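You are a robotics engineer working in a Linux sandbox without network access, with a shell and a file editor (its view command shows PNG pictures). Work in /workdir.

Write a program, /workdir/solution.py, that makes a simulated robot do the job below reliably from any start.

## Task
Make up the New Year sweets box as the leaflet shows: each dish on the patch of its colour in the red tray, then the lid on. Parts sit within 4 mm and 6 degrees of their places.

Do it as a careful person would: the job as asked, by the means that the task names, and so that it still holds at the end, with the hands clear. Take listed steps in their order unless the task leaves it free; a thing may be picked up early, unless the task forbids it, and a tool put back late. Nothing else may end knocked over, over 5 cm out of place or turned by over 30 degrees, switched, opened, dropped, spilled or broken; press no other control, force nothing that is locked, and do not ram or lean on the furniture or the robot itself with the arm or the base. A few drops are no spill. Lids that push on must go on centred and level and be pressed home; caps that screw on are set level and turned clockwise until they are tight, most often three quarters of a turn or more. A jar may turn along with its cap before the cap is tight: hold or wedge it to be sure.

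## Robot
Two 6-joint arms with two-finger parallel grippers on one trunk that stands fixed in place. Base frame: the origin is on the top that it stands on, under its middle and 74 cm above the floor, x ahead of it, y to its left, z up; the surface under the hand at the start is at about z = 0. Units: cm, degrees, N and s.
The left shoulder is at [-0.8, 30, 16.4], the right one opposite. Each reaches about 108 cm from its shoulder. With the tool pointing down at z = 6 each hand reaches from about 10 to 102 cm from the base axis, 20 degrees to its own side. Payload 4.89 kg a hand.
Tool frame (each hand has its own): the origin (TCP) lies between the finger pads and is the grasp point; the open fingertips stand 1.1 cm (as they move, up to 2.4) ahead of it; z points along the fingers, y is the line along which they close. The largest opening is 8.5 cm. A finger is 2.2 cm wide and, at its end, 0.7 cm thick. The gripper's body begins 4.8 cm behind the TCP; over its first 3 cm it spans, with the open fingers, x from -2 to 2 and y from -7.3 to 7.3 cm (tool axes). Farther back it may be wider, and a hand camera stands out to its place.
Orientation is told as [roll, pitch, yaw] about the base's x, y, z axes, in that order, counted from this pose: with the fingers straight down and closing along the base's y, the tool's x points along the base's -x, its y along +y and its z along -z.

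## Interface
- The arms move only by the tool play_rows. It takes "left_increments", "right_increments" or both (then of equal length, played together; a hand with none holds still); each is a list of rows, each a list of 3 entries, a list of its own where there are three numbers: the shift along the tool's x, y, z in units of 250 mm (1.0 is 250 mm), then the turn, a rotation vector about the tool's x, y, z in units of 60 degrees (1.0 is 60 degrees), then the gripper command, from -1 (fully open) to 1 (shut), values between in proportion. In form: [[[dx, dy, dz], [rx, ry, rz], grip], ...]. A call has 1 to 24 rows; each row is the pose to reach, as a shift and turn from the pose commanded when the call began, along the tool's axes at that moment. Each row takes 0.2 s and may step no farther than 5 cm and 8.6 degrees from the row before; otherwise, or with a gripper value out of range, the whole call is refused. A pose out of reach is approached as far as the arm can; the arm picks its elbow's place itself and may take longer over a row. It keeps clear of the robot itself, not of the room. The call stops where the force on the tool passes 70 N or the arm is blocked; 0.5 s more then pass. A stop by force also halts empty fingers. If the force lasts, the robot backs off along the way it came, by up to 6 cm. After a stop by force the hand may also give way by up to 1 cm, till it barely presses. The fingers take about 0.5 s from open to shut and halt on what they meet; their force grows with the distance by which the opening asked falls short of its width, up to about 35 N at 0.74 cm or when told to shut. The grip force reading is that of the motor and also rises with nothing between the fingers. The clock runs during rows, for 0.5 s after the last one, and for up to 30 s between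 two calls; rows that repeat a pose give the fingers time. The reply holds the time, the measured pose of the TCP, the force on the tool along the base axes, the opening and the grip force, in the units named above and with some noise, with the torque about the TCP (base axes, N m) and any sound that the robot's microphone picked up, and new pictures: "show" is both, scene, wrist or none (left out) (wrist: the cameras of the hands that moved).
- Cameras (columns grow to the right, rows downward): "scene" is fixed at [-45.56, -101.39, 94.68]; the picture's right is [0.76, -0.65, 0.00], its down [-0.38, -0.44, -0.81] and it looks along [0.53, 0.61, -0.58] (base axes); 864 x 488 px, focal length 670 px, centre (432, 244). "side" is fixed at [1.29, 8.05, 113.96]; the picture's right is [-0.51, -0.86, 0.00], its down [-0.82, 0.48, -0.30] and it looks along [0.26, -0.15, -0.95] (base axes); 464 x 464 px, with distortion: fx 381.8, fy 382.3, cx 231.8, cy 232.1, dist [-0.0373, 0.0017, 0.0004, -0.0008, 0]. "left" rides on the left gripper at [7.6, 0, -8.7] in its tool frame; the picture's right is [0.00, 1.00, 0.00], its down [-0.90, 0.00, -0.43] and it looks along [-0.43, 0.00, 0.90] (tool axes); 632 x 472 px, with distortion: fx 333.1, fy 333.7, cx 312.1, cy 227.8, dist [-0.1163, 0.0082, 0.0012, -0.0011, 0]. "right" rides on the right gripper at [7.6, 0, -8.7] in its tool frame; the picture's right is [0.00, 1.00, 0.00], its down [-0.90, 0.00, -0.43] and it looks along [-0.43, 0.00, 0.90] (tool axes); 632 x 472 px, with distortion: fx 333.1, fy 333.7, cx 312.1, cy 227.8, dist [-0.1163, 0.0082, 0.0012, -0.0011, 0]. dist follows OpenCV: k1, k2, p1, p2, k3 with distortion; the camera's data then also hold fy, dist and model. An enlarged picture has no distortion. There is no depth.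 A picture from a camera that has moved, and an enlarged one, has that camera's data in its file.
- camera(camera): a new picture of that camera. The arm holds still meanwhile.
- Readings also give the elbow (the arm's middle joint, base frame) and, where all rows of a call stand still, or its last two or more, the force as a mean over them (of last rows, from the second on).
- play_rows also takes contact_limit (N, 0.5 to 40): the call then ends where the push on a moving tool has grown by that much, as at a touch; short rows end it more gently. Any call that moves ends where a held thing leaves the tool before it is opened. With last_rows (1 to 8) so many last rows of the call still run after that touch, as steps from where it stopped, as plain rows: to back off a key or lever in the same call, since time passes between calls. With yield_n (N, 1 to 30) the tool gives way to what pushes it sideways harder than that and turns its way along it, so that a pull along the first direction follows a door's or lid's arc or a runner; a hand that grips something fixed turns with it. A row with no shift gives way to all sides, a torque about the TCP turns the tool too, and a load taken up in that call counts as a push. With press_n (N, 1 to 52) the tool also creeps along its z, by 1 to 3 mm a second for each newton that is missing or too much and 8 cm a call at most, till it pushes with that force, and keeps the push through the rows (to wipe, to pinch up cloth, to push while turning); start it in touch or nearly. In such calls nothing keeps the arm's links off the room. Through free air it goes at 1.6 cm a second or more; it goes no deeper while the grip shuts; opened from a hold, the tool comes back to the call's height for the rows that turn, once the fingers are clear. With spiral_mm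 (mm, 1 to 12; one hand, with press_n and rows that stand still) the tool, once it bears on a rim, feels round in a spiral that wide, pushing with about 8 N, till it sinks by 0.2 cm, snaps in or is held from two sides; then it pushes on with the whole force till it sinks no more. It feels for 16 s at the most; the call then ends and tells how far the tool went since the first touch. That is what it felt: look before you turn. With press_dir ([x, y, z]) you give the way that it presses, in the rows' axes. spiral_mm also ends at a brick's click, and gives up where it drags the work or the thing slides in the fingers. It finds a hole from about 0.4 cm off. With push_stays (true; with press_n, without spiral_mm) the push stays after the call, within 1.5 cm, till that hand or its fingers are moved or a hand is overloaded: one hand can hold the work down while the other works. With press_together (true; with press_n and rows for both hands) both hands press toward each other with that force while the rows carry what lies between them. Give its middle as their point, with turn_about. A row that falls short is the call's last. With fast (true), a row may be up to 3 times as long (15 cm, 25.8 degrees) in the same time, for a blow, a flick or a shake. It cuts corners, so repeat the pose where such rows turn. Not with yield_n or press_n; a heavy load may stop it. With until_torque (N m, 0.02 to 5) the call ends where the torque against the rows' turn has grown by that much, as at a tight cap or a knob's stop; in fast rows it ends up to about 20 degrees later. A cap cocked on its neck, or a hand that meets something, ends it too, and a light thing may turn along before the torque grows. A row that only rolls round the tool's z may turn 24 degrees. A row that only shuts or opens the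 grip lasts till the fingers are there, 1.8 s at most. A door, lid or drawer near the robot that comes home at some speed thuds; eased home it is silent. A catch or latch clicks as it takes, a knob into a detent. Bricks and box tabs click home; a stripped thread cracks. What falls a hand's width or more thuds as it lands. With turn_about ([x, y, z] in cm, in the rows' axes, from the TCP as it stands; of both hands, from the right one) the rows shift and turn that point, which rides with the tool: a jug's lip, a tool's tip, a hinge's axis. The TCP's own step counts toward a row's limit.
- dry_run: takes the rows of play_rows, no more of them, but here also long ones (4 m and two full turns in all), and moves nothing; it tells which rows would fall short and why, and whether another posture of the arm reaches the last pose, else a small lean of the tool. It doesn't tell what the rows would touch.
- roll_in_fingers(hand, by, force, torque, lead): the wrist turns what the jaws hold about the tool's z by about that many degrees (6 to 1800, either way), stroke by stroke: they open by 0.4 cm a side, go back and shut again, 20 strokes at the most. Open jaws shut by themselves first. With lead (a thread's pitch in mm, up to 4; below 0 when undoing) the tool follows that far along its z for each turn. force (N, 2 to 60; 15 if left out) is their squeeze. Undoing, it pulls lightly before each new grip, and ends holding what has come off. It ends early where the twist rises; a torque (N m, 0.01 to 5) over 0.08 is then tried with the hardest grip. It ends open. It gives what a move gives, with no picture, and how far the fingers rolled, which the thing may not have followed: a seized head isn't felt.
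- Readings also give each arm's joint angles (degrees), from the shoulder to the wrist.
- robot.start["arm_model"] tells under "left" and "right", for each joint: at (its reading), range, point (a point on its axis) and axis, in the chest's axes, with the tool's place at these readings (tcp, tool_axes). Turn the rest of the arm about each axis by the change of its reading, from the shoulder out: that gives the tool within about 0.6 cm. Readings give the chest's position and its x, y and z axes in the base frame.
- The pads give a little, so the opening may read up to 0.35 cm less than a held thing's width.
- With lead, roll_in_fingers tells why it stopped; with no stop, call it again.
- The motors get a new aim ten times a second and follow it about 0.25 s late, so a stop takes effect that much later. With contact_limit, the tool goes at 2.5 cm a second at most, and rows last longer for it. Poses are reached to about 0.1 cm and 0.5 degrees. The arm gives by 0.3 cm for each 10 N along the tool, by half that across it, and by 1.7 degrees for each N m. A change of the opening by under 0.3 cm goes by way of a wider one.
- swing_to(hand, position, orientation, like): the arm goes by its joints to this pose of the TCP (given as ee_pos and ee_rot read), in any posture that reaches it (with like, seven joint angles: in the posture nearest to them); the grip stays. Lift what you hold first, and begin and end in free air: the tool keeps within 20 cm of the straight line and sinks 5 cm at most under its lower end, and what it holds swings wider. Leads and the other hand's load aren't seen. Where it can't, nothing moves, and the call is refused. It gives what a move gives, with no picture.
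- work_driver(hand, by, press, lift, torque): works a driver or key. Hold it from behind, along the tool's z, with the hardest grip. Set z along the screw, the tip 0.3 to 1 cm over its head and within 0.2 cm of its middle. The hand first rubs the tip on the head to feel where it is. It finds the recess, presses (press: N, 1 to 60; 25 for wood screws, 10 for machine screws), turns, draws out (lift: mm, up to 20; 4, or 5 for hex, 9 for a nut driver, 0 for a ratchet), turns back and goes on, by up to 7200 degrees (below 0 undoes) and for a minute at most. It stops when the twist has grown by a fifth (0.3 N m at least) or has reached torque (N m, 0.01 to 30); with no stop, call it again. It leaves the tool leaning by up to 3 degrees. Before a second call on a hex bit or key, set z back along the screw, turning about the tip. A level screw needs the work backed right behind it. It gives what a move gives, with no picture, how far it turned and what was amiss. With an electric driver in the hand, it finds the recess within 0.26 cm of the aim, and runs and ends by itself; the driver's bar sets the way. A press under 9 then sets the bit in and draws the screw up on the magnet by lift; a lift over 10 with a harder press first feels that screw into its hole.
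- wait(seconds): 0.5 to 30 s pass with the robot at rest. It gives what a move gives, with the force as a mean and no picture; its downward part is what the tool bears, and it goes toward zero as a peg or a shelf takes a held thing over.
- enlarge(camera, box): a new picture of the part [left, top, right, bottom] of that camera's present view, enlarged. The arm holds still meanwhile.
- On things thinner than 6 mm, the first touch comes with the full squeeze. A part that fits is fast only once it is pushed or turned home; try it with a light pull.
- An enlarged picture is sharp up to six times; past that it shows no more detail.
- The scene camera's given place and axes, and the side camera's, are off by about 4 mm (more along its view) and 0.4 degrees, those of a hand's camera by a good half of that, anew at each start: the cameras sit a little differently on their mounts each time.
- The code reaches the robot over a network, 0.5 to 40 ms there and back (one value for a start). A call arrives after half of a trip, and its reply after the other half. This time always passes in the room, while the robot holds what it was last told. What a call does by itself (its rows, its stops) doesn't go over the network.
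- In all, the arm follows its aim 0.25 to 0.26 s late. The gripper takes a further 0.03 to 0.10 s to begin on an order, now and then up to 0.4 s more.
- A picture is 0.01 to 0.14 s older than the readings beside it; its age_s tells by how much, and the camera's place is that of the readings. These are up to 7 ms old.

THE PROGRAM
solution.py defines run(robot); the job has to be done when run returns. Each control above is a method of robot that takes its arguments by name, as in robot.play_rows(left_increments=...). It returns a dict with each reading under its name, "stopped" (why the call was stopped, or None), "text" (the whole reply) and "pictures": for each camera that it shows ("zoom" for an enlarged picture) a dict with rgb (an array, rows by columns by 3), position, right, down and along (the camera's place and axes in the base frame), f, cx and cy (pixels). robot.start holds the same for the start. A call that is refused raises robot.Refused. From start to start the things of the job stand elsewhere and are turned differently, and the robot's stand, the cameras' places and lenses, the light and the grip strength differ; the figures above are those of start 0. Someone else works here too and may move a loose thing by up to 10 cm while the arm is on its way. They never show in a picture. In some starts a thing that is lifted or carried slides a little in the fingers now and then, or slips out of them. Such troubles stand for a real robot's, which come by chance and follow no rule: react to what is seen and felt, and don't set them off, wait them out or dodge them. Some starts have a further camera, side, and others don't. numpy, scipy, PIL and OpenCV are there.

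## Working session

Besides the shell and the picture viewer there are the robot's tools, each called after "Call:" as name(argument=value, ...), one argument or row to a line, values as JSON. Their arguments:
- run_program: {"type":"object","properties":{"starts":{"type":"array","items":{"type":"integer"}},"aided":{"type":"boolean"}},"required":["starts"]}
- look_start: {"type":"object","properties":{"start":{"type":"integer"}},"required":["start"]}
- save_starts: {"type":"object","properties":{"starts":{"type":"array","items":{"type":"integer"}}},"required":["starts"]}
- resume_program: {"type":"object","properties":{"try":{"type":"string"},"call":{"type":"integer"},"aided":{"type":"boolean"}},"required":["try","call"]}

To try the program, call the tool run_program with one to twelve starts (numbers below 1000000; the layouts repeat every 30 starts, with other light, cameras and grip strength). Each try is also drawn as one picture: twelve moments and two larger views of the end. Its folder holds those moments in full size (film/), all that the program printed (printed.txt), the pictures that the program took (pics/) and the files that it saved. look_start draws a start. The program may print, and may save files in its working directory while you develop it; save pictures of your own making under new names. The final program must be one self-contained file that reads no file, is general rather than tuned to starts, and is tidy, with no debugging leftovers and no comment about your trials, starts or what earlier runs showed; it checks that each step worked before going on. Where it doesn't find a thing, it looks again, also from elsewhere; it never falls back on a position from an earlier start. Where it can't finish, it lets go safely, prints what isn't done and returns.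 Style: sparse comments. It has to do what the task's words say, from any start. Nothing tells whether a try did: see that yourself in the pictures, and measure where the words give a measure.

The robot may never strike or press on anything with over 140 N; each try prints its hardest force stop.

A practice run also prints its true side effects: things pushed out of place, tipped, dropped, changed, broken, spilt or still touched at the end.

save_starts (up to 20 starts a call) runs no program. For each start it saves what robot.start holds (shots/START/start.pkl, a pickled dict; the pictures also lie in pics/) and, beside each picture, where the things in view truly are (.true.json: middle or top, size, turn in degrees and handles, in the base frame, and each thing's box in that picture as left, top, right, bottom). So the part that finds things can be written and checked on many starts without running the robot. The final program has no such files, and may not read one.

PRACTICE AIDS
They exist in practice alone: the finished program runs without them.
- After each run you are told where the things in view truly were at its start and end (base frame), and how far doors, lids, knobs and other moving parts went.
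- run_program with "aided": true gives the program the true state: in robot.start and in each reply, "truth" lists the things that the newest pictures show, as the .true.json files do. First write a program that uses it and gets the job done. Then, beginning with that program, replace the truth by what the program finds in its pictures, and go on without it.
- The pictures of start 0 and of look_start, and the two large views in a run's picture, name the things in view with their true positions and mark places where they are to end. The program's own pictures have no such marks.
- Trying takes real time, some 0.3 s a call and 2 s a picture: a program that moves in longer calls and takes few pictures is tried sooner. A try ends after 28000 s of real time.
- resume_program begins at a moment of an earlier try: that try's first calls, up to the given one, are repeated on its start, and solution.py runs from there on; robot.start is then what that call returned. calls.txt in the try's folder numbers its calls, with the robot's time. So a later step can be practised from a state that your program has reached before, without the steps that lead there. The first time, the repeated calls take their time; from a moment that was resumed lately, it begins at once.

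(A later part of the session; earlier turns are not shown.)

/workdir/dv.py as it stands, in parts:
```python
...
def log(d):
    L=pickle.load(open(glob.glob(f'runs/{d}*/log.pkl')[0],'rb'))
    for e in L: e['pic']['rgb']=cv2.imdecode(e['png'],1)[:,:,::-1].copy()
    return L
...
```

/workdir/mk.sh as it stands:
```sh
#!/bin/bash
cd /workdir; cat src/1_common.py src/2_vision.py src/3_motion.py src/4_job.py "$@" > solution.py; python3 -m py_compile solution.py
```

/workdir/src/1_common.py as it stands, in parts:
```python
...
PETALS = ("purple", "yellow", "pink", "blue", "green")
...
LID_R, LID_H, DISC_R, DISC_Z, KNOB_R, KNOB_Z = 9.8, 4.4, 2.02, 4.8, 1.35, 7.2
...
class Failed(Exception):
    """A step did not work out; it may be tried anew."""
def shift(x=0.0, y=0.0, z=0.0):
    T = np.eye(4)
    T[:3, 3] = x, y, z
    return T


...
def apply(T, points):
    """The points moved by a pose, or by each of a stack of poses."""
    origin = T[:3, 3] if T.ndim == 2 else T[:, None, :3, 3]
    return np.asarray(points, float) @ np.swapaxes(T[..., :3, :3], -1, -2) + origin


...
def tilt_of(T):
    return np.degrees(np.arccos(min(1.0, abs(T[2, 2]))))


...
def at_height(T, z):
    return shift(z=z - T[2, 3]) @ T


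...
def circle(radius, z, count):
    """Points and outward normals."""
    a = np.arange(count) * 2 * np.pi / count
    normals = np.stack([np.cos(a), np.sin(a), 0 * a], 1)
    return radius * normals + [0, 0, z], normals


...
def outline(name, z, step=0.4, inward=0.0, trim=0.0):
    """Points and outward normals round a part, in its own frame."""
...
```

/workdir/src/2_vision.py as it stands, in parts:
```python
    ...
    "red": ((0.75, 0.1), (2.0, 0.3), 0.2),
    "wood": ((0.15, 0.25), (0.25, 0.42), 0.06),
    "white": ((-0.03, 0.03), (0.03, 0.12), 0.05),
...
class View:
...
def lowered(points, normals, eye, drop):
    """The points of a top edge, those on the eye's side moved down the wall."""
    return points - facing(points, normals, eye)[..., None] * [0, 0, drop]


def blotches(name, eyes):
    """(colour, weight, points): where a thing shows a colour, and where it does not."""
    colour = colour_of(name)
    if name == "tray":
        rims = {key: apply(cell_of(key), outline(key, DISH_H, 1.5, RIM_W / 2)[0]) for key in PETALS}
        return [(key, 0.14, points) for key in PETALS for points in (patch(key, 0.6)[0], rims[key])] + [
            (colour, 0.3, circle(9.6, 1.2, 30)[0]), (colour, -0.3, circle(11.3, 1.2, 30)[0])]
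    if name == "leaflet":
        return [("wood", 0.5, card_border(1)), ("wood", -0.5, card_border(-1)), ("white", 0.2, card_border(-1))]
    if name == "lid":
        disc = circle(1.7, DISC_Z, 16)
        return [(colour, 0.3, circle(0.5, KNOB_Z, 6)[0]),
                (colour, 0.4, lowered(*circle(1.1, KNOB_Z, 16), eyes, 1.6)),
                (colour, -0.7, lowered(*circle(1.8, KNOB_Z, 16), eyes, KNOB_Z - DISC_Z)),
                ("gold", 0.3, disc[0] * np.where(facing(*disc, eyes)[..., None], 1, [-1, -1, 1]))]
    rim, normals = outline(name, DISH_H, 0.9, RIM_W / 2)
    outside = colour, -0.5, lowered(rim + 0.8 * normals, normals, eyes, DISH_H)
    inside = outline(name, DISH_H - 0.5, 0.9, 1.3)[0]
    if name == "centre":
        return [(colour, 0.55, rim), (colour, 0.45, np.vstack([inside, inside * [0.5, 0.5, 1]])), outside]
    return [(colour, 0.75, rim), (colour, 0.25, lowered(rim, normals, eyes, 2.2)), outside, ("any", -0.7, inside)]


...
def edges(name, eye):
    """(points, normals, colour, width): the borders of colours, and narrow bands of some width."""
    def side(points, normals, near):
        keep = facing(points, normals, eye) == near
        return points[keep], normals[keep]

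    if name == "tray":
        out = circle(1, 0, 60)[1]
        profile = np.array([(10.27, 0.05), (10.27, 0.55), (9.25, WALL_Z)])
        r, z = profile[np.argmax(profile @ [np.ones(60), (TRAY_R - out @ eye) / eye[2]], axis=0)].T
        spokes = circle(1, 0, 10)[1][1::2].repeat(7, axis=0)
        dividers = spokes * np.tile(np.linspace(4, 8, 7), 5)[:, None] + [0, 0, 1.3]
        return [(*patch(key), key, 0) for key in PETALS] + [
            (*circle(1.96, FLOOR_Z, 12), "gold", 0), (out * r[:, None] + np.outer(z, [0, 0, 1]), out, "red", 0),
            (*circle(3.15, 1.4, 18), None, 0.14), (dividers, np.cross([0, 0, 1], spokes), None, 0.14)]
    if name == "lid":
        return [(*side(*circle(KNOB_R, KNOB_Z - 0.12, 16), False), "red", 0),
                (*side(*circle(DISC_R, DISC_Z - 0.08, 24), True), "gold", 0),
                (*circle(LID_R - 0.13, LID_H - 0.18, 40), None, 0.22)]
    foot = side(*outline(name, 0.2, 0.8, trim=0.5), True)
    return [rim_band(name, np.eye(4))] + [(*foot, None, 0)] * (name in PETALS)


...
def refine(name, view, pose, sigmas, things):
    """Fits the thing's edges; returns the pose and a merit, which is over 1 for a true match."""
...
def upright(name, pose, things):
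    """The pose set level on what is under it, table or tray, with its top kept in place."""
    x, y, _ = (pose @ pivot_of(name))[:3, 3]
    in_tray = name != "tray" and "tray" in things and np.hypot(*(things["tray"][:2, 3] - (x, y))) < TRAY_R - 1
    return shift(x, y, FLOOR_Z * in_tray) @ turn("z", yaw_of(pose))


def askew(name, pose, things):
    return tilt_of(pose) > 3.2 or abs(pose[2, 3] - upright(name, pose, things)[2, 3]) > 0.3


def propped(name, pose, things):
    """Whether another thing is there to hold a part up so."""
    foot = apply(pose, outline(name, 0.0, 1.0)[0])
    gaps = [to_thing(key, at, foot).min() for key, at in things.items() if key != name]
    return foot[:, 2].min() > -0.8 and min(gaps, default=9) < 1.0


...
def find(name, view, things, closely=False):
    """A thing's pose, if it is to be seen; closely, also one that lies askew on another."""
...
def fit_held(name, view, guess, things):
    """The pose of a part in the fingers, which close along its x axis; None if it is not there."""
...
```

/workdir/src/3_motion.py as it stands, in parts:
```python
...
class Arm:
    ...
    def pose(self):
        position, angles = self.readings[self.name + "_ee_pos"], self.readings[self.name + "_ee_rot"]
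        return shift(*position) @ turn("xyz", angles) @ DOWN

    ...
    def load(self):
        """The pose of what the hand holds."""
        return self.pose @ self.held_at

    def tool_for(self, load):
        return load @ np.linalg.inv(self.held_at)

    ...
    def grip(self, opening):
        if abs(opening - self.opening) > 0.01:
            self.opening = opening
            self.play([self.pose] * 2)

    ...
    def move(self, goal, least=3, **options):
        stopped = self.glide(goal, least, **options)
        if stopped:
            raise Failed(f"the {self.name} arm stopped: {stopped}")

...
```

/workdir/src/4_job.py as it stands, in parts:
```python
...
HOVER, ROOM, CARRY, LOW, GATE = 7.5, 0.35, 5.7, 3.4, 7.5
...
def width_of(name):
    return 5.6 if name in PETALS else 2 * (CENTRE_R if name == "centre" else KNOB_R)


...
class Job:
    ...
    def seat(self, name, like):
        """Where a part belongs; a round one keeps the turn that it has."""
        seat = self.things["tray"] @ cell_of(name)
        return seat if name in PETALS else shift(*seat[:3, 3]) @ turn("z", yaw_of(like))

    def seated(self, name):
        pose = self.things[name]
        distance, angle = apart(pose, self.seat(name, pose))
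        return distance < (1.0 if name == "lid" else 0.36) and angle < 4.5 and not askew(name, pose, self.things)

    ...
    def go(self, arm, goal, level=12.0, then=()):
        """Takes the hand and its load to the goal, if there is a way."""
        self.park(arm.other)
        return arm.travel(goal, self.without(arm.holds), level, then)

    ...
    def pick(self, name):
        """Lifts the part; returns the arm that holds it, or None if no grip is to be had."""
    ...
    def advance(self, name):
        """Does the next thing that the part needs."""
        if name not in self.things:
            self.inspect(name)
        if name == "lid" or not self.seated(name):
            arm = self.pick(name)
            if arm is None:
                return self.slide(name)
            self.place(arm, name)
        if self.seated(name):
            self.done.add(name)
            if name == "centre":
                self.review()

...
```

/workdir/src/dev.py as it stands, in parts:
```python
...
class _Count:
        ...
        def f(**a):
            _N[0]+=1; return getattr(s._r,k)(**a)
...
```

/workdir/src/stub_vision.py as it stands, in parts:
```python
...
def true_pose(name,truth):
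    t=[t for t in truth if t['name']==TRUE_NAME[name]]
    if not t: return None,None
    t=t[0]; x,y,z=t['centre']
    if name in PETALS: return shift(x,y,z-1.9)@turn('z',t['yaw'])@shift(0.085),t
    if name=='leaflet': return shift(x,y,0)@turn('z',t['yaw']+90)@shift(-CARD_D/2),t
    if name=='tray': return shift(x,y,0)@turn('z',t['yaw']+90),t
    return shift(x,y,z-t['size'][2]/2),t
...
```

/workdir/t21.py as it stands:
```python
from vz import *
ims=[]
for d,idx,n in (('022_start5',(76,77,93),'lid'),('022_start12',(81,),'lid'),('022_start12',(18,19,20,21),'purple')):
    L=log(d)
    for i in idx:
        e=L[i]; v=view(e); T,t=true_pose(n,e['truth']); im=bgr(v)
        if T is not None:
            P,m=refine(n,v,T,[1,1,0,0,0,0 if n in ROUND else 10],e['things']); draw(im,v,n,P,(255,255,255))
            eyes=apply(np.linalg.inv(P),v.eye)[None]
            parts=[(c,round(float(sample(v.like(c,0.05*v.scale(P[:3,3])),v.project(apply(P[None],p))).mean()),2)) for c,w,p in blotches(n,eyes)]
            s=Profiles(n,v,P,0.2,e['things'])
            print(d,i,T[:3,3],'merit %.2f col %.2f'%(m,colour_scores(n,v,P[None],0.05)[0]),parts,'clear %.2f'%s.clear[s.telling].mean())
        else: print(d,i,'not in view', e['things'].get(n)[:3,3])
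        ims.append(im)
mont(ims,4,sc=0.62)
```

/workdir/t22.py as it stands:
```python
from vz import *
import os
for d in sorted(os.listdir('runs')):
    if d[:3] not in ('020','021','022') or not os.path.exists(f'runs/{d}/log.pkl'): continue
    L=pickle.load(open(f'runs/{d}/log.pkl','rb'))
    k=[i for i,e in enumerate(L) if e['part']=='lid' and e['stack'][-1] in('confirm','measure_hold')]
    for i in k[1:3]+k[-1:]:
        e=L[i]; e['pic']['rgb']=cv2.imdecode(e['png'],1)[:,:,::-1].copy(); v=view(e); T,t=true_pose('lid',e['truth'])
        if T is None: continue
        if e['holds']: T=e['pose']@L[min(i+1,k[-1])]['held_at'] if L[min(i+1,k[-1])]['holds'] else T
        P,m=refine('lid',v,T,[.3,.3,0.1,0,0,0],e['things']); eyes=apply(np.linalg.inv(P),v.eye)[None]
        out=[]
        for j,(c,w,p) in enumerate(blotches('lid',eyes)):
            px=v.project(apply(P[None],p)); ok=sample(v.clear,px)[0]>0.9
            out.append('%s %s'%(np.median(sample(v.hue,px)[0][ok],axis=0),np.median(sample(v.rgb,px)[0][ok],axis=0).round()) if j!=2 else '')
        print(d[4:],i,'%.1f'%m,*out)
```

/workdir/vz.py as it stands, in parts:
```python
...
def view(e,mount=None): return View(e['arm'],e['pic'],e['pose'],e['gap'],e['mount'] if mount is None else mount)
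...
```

```bash
cd /workdir; export OMP_NUM_THREADS=1 OPENBLAS_NUM_THREADS=1; ps -ef | grep -v grep | tail -8; sed -n 165,172p src/2_vision.py; python3 t22.py; python3 t21.py
```

```text
root     14389     2  0 20:41 ?        00:00:00 [kworker/0:1-events]
root     14707     2  0 20:47 ?        00:00:00 [kworker/1:0-virtio_vsock]
root     14769     2  0 20:53 ?        00:00:00 [kdamond.0]
agent    14868 13687  0 20:54 ?        00:00:00 sleep 60
agent    14873   446  0 20:54 ?        00:00:00 bash /dev/fd/3
agent    14874 14873  0 20:54 ?        00:00:00 bash /dev/fd/3
agent    14876 14874  0 20:54 ?        00:00:00 ps -ef
agent    14878 14874  0 20:54 ?        00:00:00 tail -8

def rim_band(name, pose):
    points, normals = outline(name, DISH_H, 0.8, RIM_W / 2, trim=0.5)
    return apply(pose, points), normals @ pose[:3, :3].T, colour_of(name), RIM_W


def edges(name, eye):
    """(points, normals, colour, width): the borders of colours, and narrow bands of some width."""
start0 71 2.3 [0.65 0.12] [90. 42. 36.] [0.62 0.14] [84. 41. 35.]  [0.26 0.95] [130. 100.  35.]
start0 72 0.5 [0.39 0.12] [67. 42. 36.] [0.92 0.14] [69. 29. 14.]  [0.35 0.92] [117.  81.  28.]
start0 74 0.9 [0.49 0.1 ] [69. 41. 36.] [0.75 0.13] [72. 27. 23.]  [0.3  0.92] [80. 56. 22.]
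start1 61 1.8 [0.76 0.12] [135.  58.  52.] [0.72 0.12] [128.  55.  49.]  [0.39 1.  ] [111.  71.  21.]
start1 62 0.4 [0.55 0.11] [95. 50. 44.] [0.96 0.16] [85. 31. 14.]  [0.72 1.11] [92. 44. 10.]
start1 64 1.8 [0.79 0.1 ] [125.  50.  45.] [0.86 0.12] [117.  39.  33.]  [0.41 0.98] [100.  64.  19.]
start17 62 1.8 [0.69 0.11] [117.  53.  47.] [0.7  0.12] [111.  52.  46.]  [0.31 0.92] [127.  90.  31.]
start17 63 0.4 [0.41 0.11] [72. 44. 39.] [0.79 0.11] [71. 31. 16.]  [0.42 0.94] [90. 58. 18.]
start17 65 1.7 [0.64 0.07] [84. 40. 37.] [0.73 0.09] [76. 27. 24.]  [0.29 0.88] [78. 59. 23.]
start2 64 1.8 [0.72 0.11] [108.  48.  42.] [0.65 0.1 ] [97. 45. 41.]  [0.31 0.87] [131.  93.  34.]
start2 65 0.4 [0.43 0.08] [62. 37. 34.] [0.84 0.18] [63. 26. 12.]  [0.34 0.94] [105.  65.  20.]
start2 67 0.7 [0.5  0.06] [62. 34. 31.] [0.64 0.08] [58. 25. 22.]  [0.27 0.87] [69. 51. 21.]
start8 61 2.1 [0.66 0.07] [83. 38. 35.] [0.59 0.09] [76. 38. 34.]  [0.24 0.85] [108.  83.  30.]
start8 62 0.7 [0.35 0.07] [56. 36. 34.] [0.8  0.08] [61. 25. 13.]  [0.29 0.91] [108.  78.  27.]
start8 64 0.7 [0.33 0.05] [54. 37. 34.] [0.59 0.06] [58. 24. 23.]  [0.28 0.86] [82. 60. 21.]
start10 67 2.0 [0.75 0.14] [111.  48.  40.] [0.76 0.16] [94. 46. 39.]  [0.33 1.05] [110.  77.  22.]
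start10 68 0.2 [0.48 0.13] [80. 46. 40.] [0.97 0.14] [75. 28. 15.]  [0.57 1.05] [94. 52. 13.]
start10 80 0.7 [0.47 0.08] [72. 42. 38.] [0.74 0.1 ] [70. 31. 26.]  [0.34 0.91] [81. 56. 19.]
start11 78 2.2 [0.68 0.09] [80. 35. 32.] [0.66 0.1 ] [76. 35. 30.]  [0.26 0.9 ] [95. 72. 25.]
start11 79 0.6 [0.4 0.1] [56. 34. 31.] [0.85 0.13] [57. 24. 15.]  [0.37 0.94] [86. 57. 18.]
start11 81 0.7 [0.34 0.05] [43. 29. 27.] [0.56 0.07] [46. 20. 17.]  [0.27 0.92] [73. 54. 17.]
start12 80 1.7 [0.63 0.11] [96. 47. 41.] [0.6  0.12] [89. 46. 40.]  [0.29 0.91] [126.  94.  33.]
start12 81 0.2 [0.37 0.11] [64. 42. 37.] [0.8  0.14] [67. 27. 17.]  [0.42 0.93] [101.  64.  20.]
start12 83 1.7 [0.61 0.1 ] [84. 42. 38.] [0.65 0.11] [75. 32. 24.]  [0.29 0.89] [98. 71. 25.]
start3 64 2.1 [0.66 0.09] [100.  47.  42.] [0.62 0.1 ] [94. 46. 41.]  [0.28 0.91] [115.  85.  29.]
start3 65 0.6 [0.39 0.09] [73. 45. 41.] [0.9 0.1] [70. 32. 17.]  [0.39 1.  ] [110.  72.  20.]
start3 67 1.3 [0.59 0.07] [86. 44. 40.] [0.74 0.08] [78. 31. 28.]  [0.3  0.86] [92. 66. 23.]
start4 87 1.8 [0.66 0.12] [94. 44. 38.] [0.63 0.14] [90. 42. 36.]  [0.31 0.92] [98. 68. 23.]
start4 88 0.2 [0.38 0.12] [64. 42. 36.] [0.82 0.14] [64. 26. 13.]  [0.49 0.97] [87. 49. 14.]
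start4 96 1.6 [0.61 0.08] [76. 37. 34.] [0.75 0.08] [69. 27. 23.]  [0.31 0.9 ] [85. 58. 18.]
start5 77 0.8 [0.57 0.12] [90. 48. 41.] [0.59 0.13] [92. 47. 41.]  [0.39 0.93] [121.  78.  26.]
start5 79 3.4 [1.01 0.15] [160.  53.  45.] [0.86 0.15] [144.  58.  46.]  [0.3  0.87] [158. 114.  43.]
start5 95 1.5 [0.61 0.09] [83. 41. 37.] [0.74 0.1 ] [77. 30. 27.]  [0.32 0.91] [81. 54. 17.]
start7 60 1.9 [0.8  0.12] [108.  42.  37.] [0.8  0.12] [93. 40. 35.]  [0.32 0.95] [112.  77.  25.]
start7 61 0.4 [0.44 0.12] [68. 41. 35.] [0.92 0.12] [66. 26. 15.]  [0.45 0.99] [98. 59. 16.]
start7 68 0.4 [0.33 0.07] [51. 35. 32.] [0.5  0.08] [51. 25. 21.]  [0.28 0.91] [70. 54. 17.]
start9 62 2.9 [0.78 0.14] [101.  41.  35.] [0.76 0.14] [87. 39. 34.]  [0.32 1.08] [107.  77.  20.]
start9 63 0.9 [0.48 0.13] [66. 37. 31.] [0.89 0.13] [66. 25. 12.]  [0.38 1.24] [92. 57. 12.]
start9 65 1.4 [0.58 0.08] [68. 35. 32.] [0.65 0.1 ] [72. 29. 23.]  [0.29 0.92] [72. 54. 17.]
022_start5 76 [ 40.7 -25.2   0. ] merit 3.36 col 0.77 [('red', 0.99), ('red', 0.62), ('red', 0.01), ('gold', 0.75)] clear 0.92
022_start5 77 [ 40.7 -25.2   0. ] merit 0.85 col 0.47 [('red', 0.67), ('red', 0.32), ('red', 0.01), ('gold', 0.48)] clear 0.90
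022_start5 93 [ 40.7 -25.2   1.2] merit 0.11 col 0.18 [('red', 0.26), ('red', 0.25), ('red', 0.02), ('gold', 0.07)] clear 0.72
022_start12 81 [ 41.8 -16.5   1.2] merit 0.23 col 0.25 [('red', 0.22), ('red', 0.3), ('red', 0.01), ('gold', 0.23)] clear 0.76
022_start12 18 [16.66  1.04  0.  ] merit 0.00 col 0.15 [('purple', 0.2), ('purple', 0.06), ('purple', 0.0), ('any', 0.01)] clear 0.15
022_start12 19 [16.66  1.04  0.  ] merit 0.00 col 0.39 [('purple', 0.48), ('purple', 0.36), ('purple', 0.0), ('any', 0.09)] clear 0.59
022_start12 20 [16.66  1.04  0.  ] merit 0.00 col -0.00 [('purple', 0.0), ('purple', 0.0), ('purple', 0.0), ('any', 0.0)] clear 0.00
022_start12 21 [16.66  1.04  0.  ] merit 4.99 col 0.77 [('purple', 0.93), ('purple', 0.59), ('purple', 0.0), ('any', 0.11)] clear 1.00
```

View /tmp/m.png

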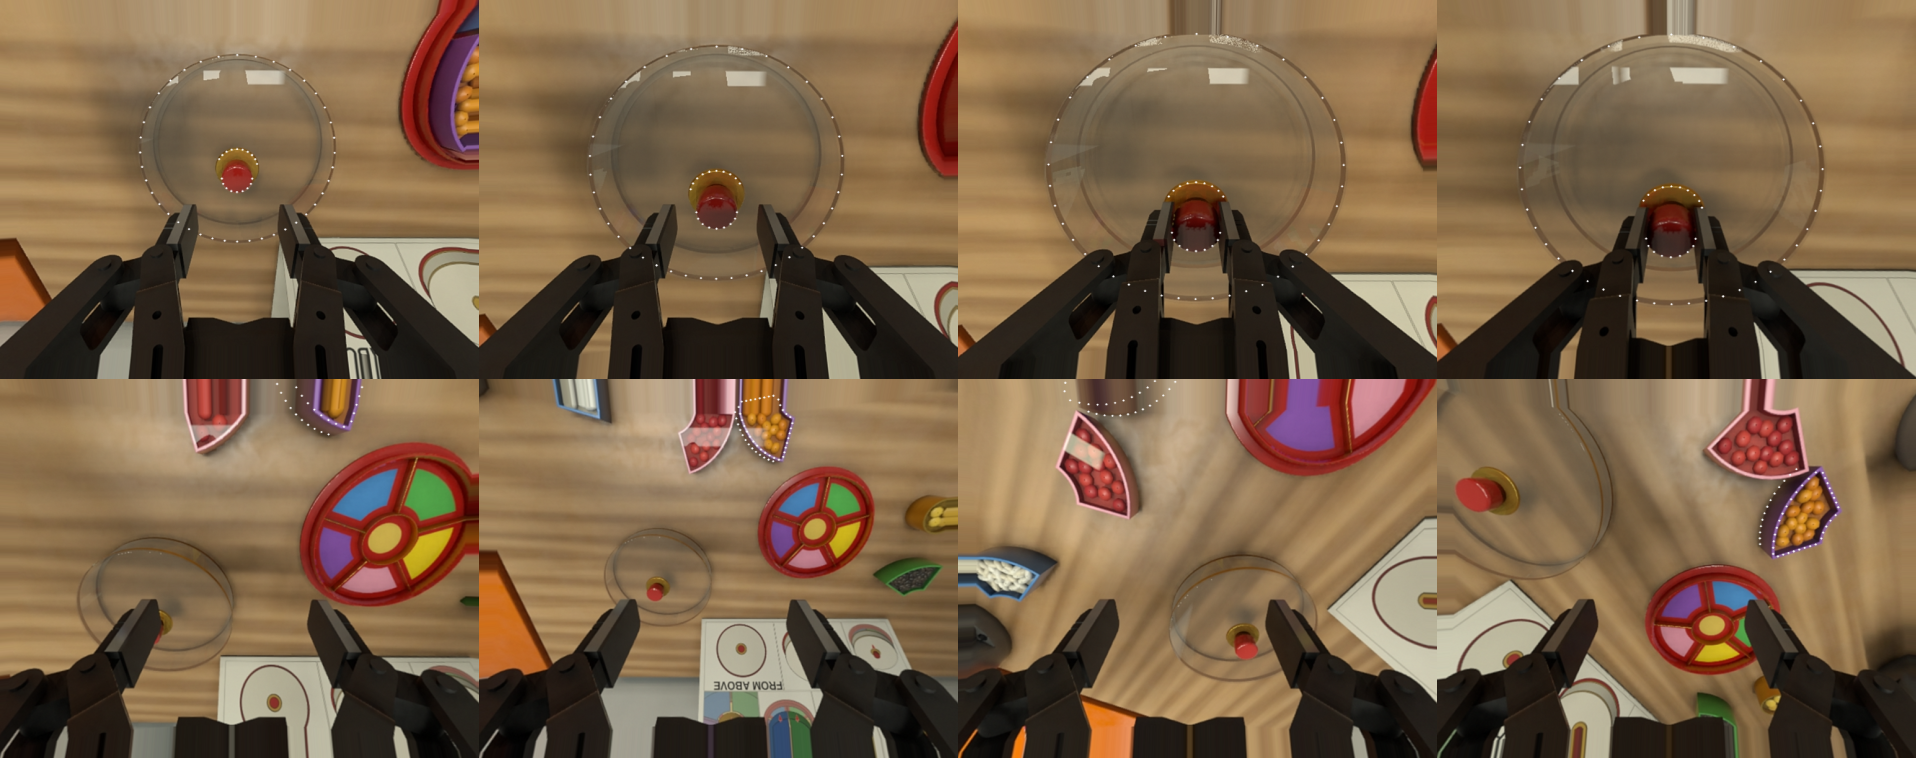

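```bash
cd /workdir; export OMP_NUM_THREADS=1 OPENBLAS_NUM_THREADS=1; kill 13687; rm -rf src_old3; cp -r src src_old3
python3 - <<'E'
s=open('src/2_vision.py').read()
s=s.replace('''    "wood": ((0.15''','''    "dull gold": ((0.22, 0.85), (0.7, 1.15), 0.16),
    "dull red": ((0.42, 0.08), (2.0, 0.3), 0.12),
    "wood": ((0.15''')
s=s.replace('''def blotches(name, eyes):''','''def knob_colours(eyes):
    """The colours of the lid's knob and its disc, which dull in the shadow of a hand close above."""
    return ("dull red", "dull gold") if np.median(np.linalg.norm(eyes, axis=-1)) < 22 else ("red", "gold")


def blotches(name, eyes):''')
s=s.replace('''        disc = circle(1.7, DISC_Z, 16)
        return [(colour, 0.3, circle(0.5, KNOB_Z, 6)[0]),
                (colour, 0.4, lowered(*circle(1.1, KNOB_Z, 16), eyes, 1.6)),
                (colour, -0.7, lowered(*circle(1.8, KNOB_Z, 16), eyes, KNOB_Z - DISC_Z)),
                ("gold", 0.3, disc''','''        disc, (red, gold) = circle(1.7, DISC_Z, 16), knob_colours(eyes)
        return [(red, 0.3, circle(0.5, KNOB_Z, 6)[0]),
                (red, 0.4, lowered(*circle(1.1, KNOB_Z, 16), eyes, 1.6)),
                (red, -0.7, lowered(*circle(1.8, KNOB_Z, 16), eyes, KNOB_Z - DISC_Z)),
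                (gold, 0.3, disc''')
s=s.replace('''        return [(*side(*circle(KNOB_R, KNOB_Z - 0.12, 16), False), "red", 0),
                (*side(*circle(DISC_R, DISC_Z - 0.08, 24), True), "gold", 0),''','''        red, gold = knob_colours(eye)
        return [(*side(*circle(KNOB_R, KNOB_Z - 0.12, 16), False), red, 0),
                (*side(*circle(DISC_R, DISC_Z - 0.08, 24), True), gold, 0),''')
open('src/2_vision.py','w').write(s)
E
cat > t23.py <<'E'
from vz import *
import os
for d in sorted(os.listdir('runs')):
    if d[:3] not in ('020','021','022') or not os.path.exists(f'runs/{d}/log.pkl'): continue
    L=pickle.load(open(f'runs/{d}/log.pkl','rb'))
    k=[i for i,e in enumerate(L) if e['part']=='lid' and e['stack'][-1] in('confirm','measure_hold','place')]
    out=[]
    for i in k:
        e=L[i]; e['pic']['rgb']=cv2.imdecode(e['png'],1)[:,:,::-1].copy(); v=view(e); T,t=true_pose('lid',e['truth'])
        if T is None: continue
        if e['holds']:
            P=fit_held('lid',v,e['pose']@e['held_at'],e['things'])
            if P is None: out.append('H--'); continue
            m=refine('lid',v,P,[0.08,.6,.5,1.5,.6,0],e['things'])[1]
        else:
            P=find('lid',v,e['things'],True)
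            if P is None: out.append('--'); continue
            m=refine('lid',v,P,[.3,.3,0,0,0,0],e['things'])[1]
        c=P@[0,0,3.6,1]; er=c[:3]-t['centre']
        out.append('%s%.1f(%.2f,%.2f)'%('H' if e['holds'] else '',m,np.hypot(*er[:2]),er[2]))
    print(d[4:],*out)
E
python3 t23.py
```

```text
start0 4.2(0.09,0.00) 3.1(0.09,0.00) H1.9(0.10,0.05) H2.7(0.15,0.00) H1.7(0.17,0.02) 3.9(0.11,0.00)
start1 2.7(0.01,0.00) 3.0(0.02,0.00) H2.0(0.09,0.06) H2.6(0.04,0.09) H2.0(0.09,0.04) 3.5(0.08,0.00)
start17 3.8(0.04,0.00) 3.3(0.04,-0.00) H2.2(0.07,0.05) H2.7(0.04,0.05) H1.8(0.01,0.04) 4.1(0.05,0.00)
start2 3.2(0.14,0.00) 3.1(0.13,-0.00) H2.2(0.19,0.06) H2.6(0.18,0.01) H1.3(0.09,0.04) 3.3(0.10,0.00)
start8 4.0(0.01,0.00) 3.4(0.07,0.00) H2.0(0.09,0.03) H1.9(0.08,0.10) H1.1(0.12,-0.00) 3.9(0.21,0.00)
start10 3.6(0.15,0.00) 2.3(0.11,0.00) H2.2(0.14,0.01) 3.5(0.17,0.00) 2.3(0.14,0.00) H1.8(0.11,0.01) 3.6(0.08,0.00) 2.3(0.07,0.00) H1.1(0.09,0.04) H2.8(0.12,0.03) H1.7(0.12,0.07) 3.6(0.15,0.00)
start11 4.3(0.16,0.00) 3.5(0.08,0.00) H1.9(0.07,0.01) H2.0(0.08,0.06) H1.1(0.09,0.01) 3.5(0.09,0.00)
start12 3.9(0.07,0.00) 3.3(0.01,0.00) H1.8(0.01,0.01) H2.9(0.06,0.09) H2.0(0.02,0.09) 4.3(0.10,0.00)
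start3 3.9(0.09,0.00) 3.3(0.10,0.00) H1.8(0.14,-0.00) H2.6(0.09,0.09) H1.8(0.12,0.02) 3.7(0.13,0.00)
start4 3.8(0.08,0.00) 3.4(0.06,0.00) H2.0(0.03,-0.04) 4.2(0.08,-0.00) 3.5(0.03,-0.00) H2.0(0.05,0.04) H2.8(0.04,0.05) H1.7(0.11,0.02) 4.4(0.07,0.00)
start5 3.4(0.14,0.00) 3.1(0.12,-0.00) 3.4(0.11,0.00) 3.1(0.08,0.00) 3.4(0.10,0.00) 3.1(0.11,0.00) 3.4(0.11,0.00) 3.2(0.11,-0.00) 3.4(0.10,0.00) 3.1(0.12,-0.00) 3.2(0.12,0.00) 3.1(0.10,0.00) H1.2(0.12,0.06) H2.9(0.05,-0.10) H1.8(0.08,-0.11) 3.7(0.16,-0.00)
start7 3.6(0.08,0.00) 3.1(0.10,0.00) H1.9(0.09,0.07) 4.0(0.08,0.00) 2.6(0.05,0.00) H1.7(0.13,0.06) H2.0(0.11,0.10) H1.0(0.09,0.10) 3.5(0.06,0.00)
start9 4.3(0.11,0.00) 2.6(0.05,0.00) H1.5(0.06,0.03) H3.0(0.07,0.09) H1.8(0.01,0.02) 4.2(0.04,-0.00)
```

```bash
cd /workdir; export OMP_NUM_THREADS=1 OPENBLAS_NUM_THREADS=1
python3 - <<'E'
s=open('src/2_vision.py').read()
s=s.replace('''def askew(name, pose, things):
    return tilt_of(pose) > 3.2 or abs(pose[2, 3] - upright(name, pose, things)[2, 3]) > 0.3
''','''def foot_of(name, pose):
    return apply(pose, outline(name, 0.0, 1.0)[0])


def askew(name, pose, things):
    level = upright(name, pose, things)[2, 3]
    return (tilt_of(pose) > 3.2 or pose[2, 3] > level + 0.3) and foot_of(name, pose)[:, 2].max() > level + 0.4
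''')
s=s.replace('''    foot = apply(pose, outline(name, 0.0, 1.0)[0])
    gaps''','''    foot = foot_of(name, pose)
    gaps''')
open('src/2_vision.py','w').write(s)
s=open('src/4_job.py').read()
s=s.replace('''        if name == "lid" or not self.seated(name):
            arm = self.pick(name)''','''        if name != "centre" or not self.seated(name):
            arm = self.pick(name)''')
open('src/4_job.py','w').write(s)
E
cat > src/drops.py <<'E'

_carry=Job.carry; _DROPPED=set(); _RNG=[None]
def _c(self,arm,name):
    if _RNG[0] is None: _RNG[0]=np.random.default_rng(int(abs(self.things['tray'][1,3])*1e5))
    r=_RNG[0]
    if name in _DROPPED or (name in PETALS and r.random()<0.45): 
        _DROPPED.add(name); return _carry(self,arm,name)
    _DROPPED.add(name)
    S=self.seat(name,arm.load)
    if name in PETALS:
        z=r.choice([LOW,LOW,CARRY]); off=np.array([r.uniform(0.5,5.5),0]) if z==LOW else r.uniform(-1,1,2)*[2.5,2.5]
        P=at_height(S,z)@shift(*off)
    else:
        d=(arm.load-S)[:3,3]*[1,1,0]; d/=np.linalg.norm(d); z=CARRY; off=r.uniform(0.6,7 if name=='centre' else 12)
        P=shift(*d*off)@at_height(S,z)
    if not self.go(arm,arm.tool_for(at_height(P,CARRY)),level=arm.tool_for(at_height(P,CARRY))[2,3]): return _carry(self,arm,name)
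    arm.move(arm.tool_for(P)); print('INJECTED drop',name,'z',z,'off',off)
    arm.grip(width_of(name)+1.0); arm.move(shift(z=3.5)@arm.pose); arm.grip(0.0)
    raise Failed('drop')
Job.carry=_c
E
./mk.sh src/dev.py src/drops.py; python3 fake.py 0 5 | tail -5
```

```text
0 The sweets box is made up.
     pu:rg ye:r pi:rg -S -S bl:rg gr:lg ce:l li:r | calls 164 t 308 over dishes 62 tray 88 cpu 14
5 The sweets box is made up.
     pu:lg -S ye:rg pi:rg -S bl:lg gr:lg ce:l li:r | calls 167 t 331 over dishes 62 tray 87 cpu 15
```

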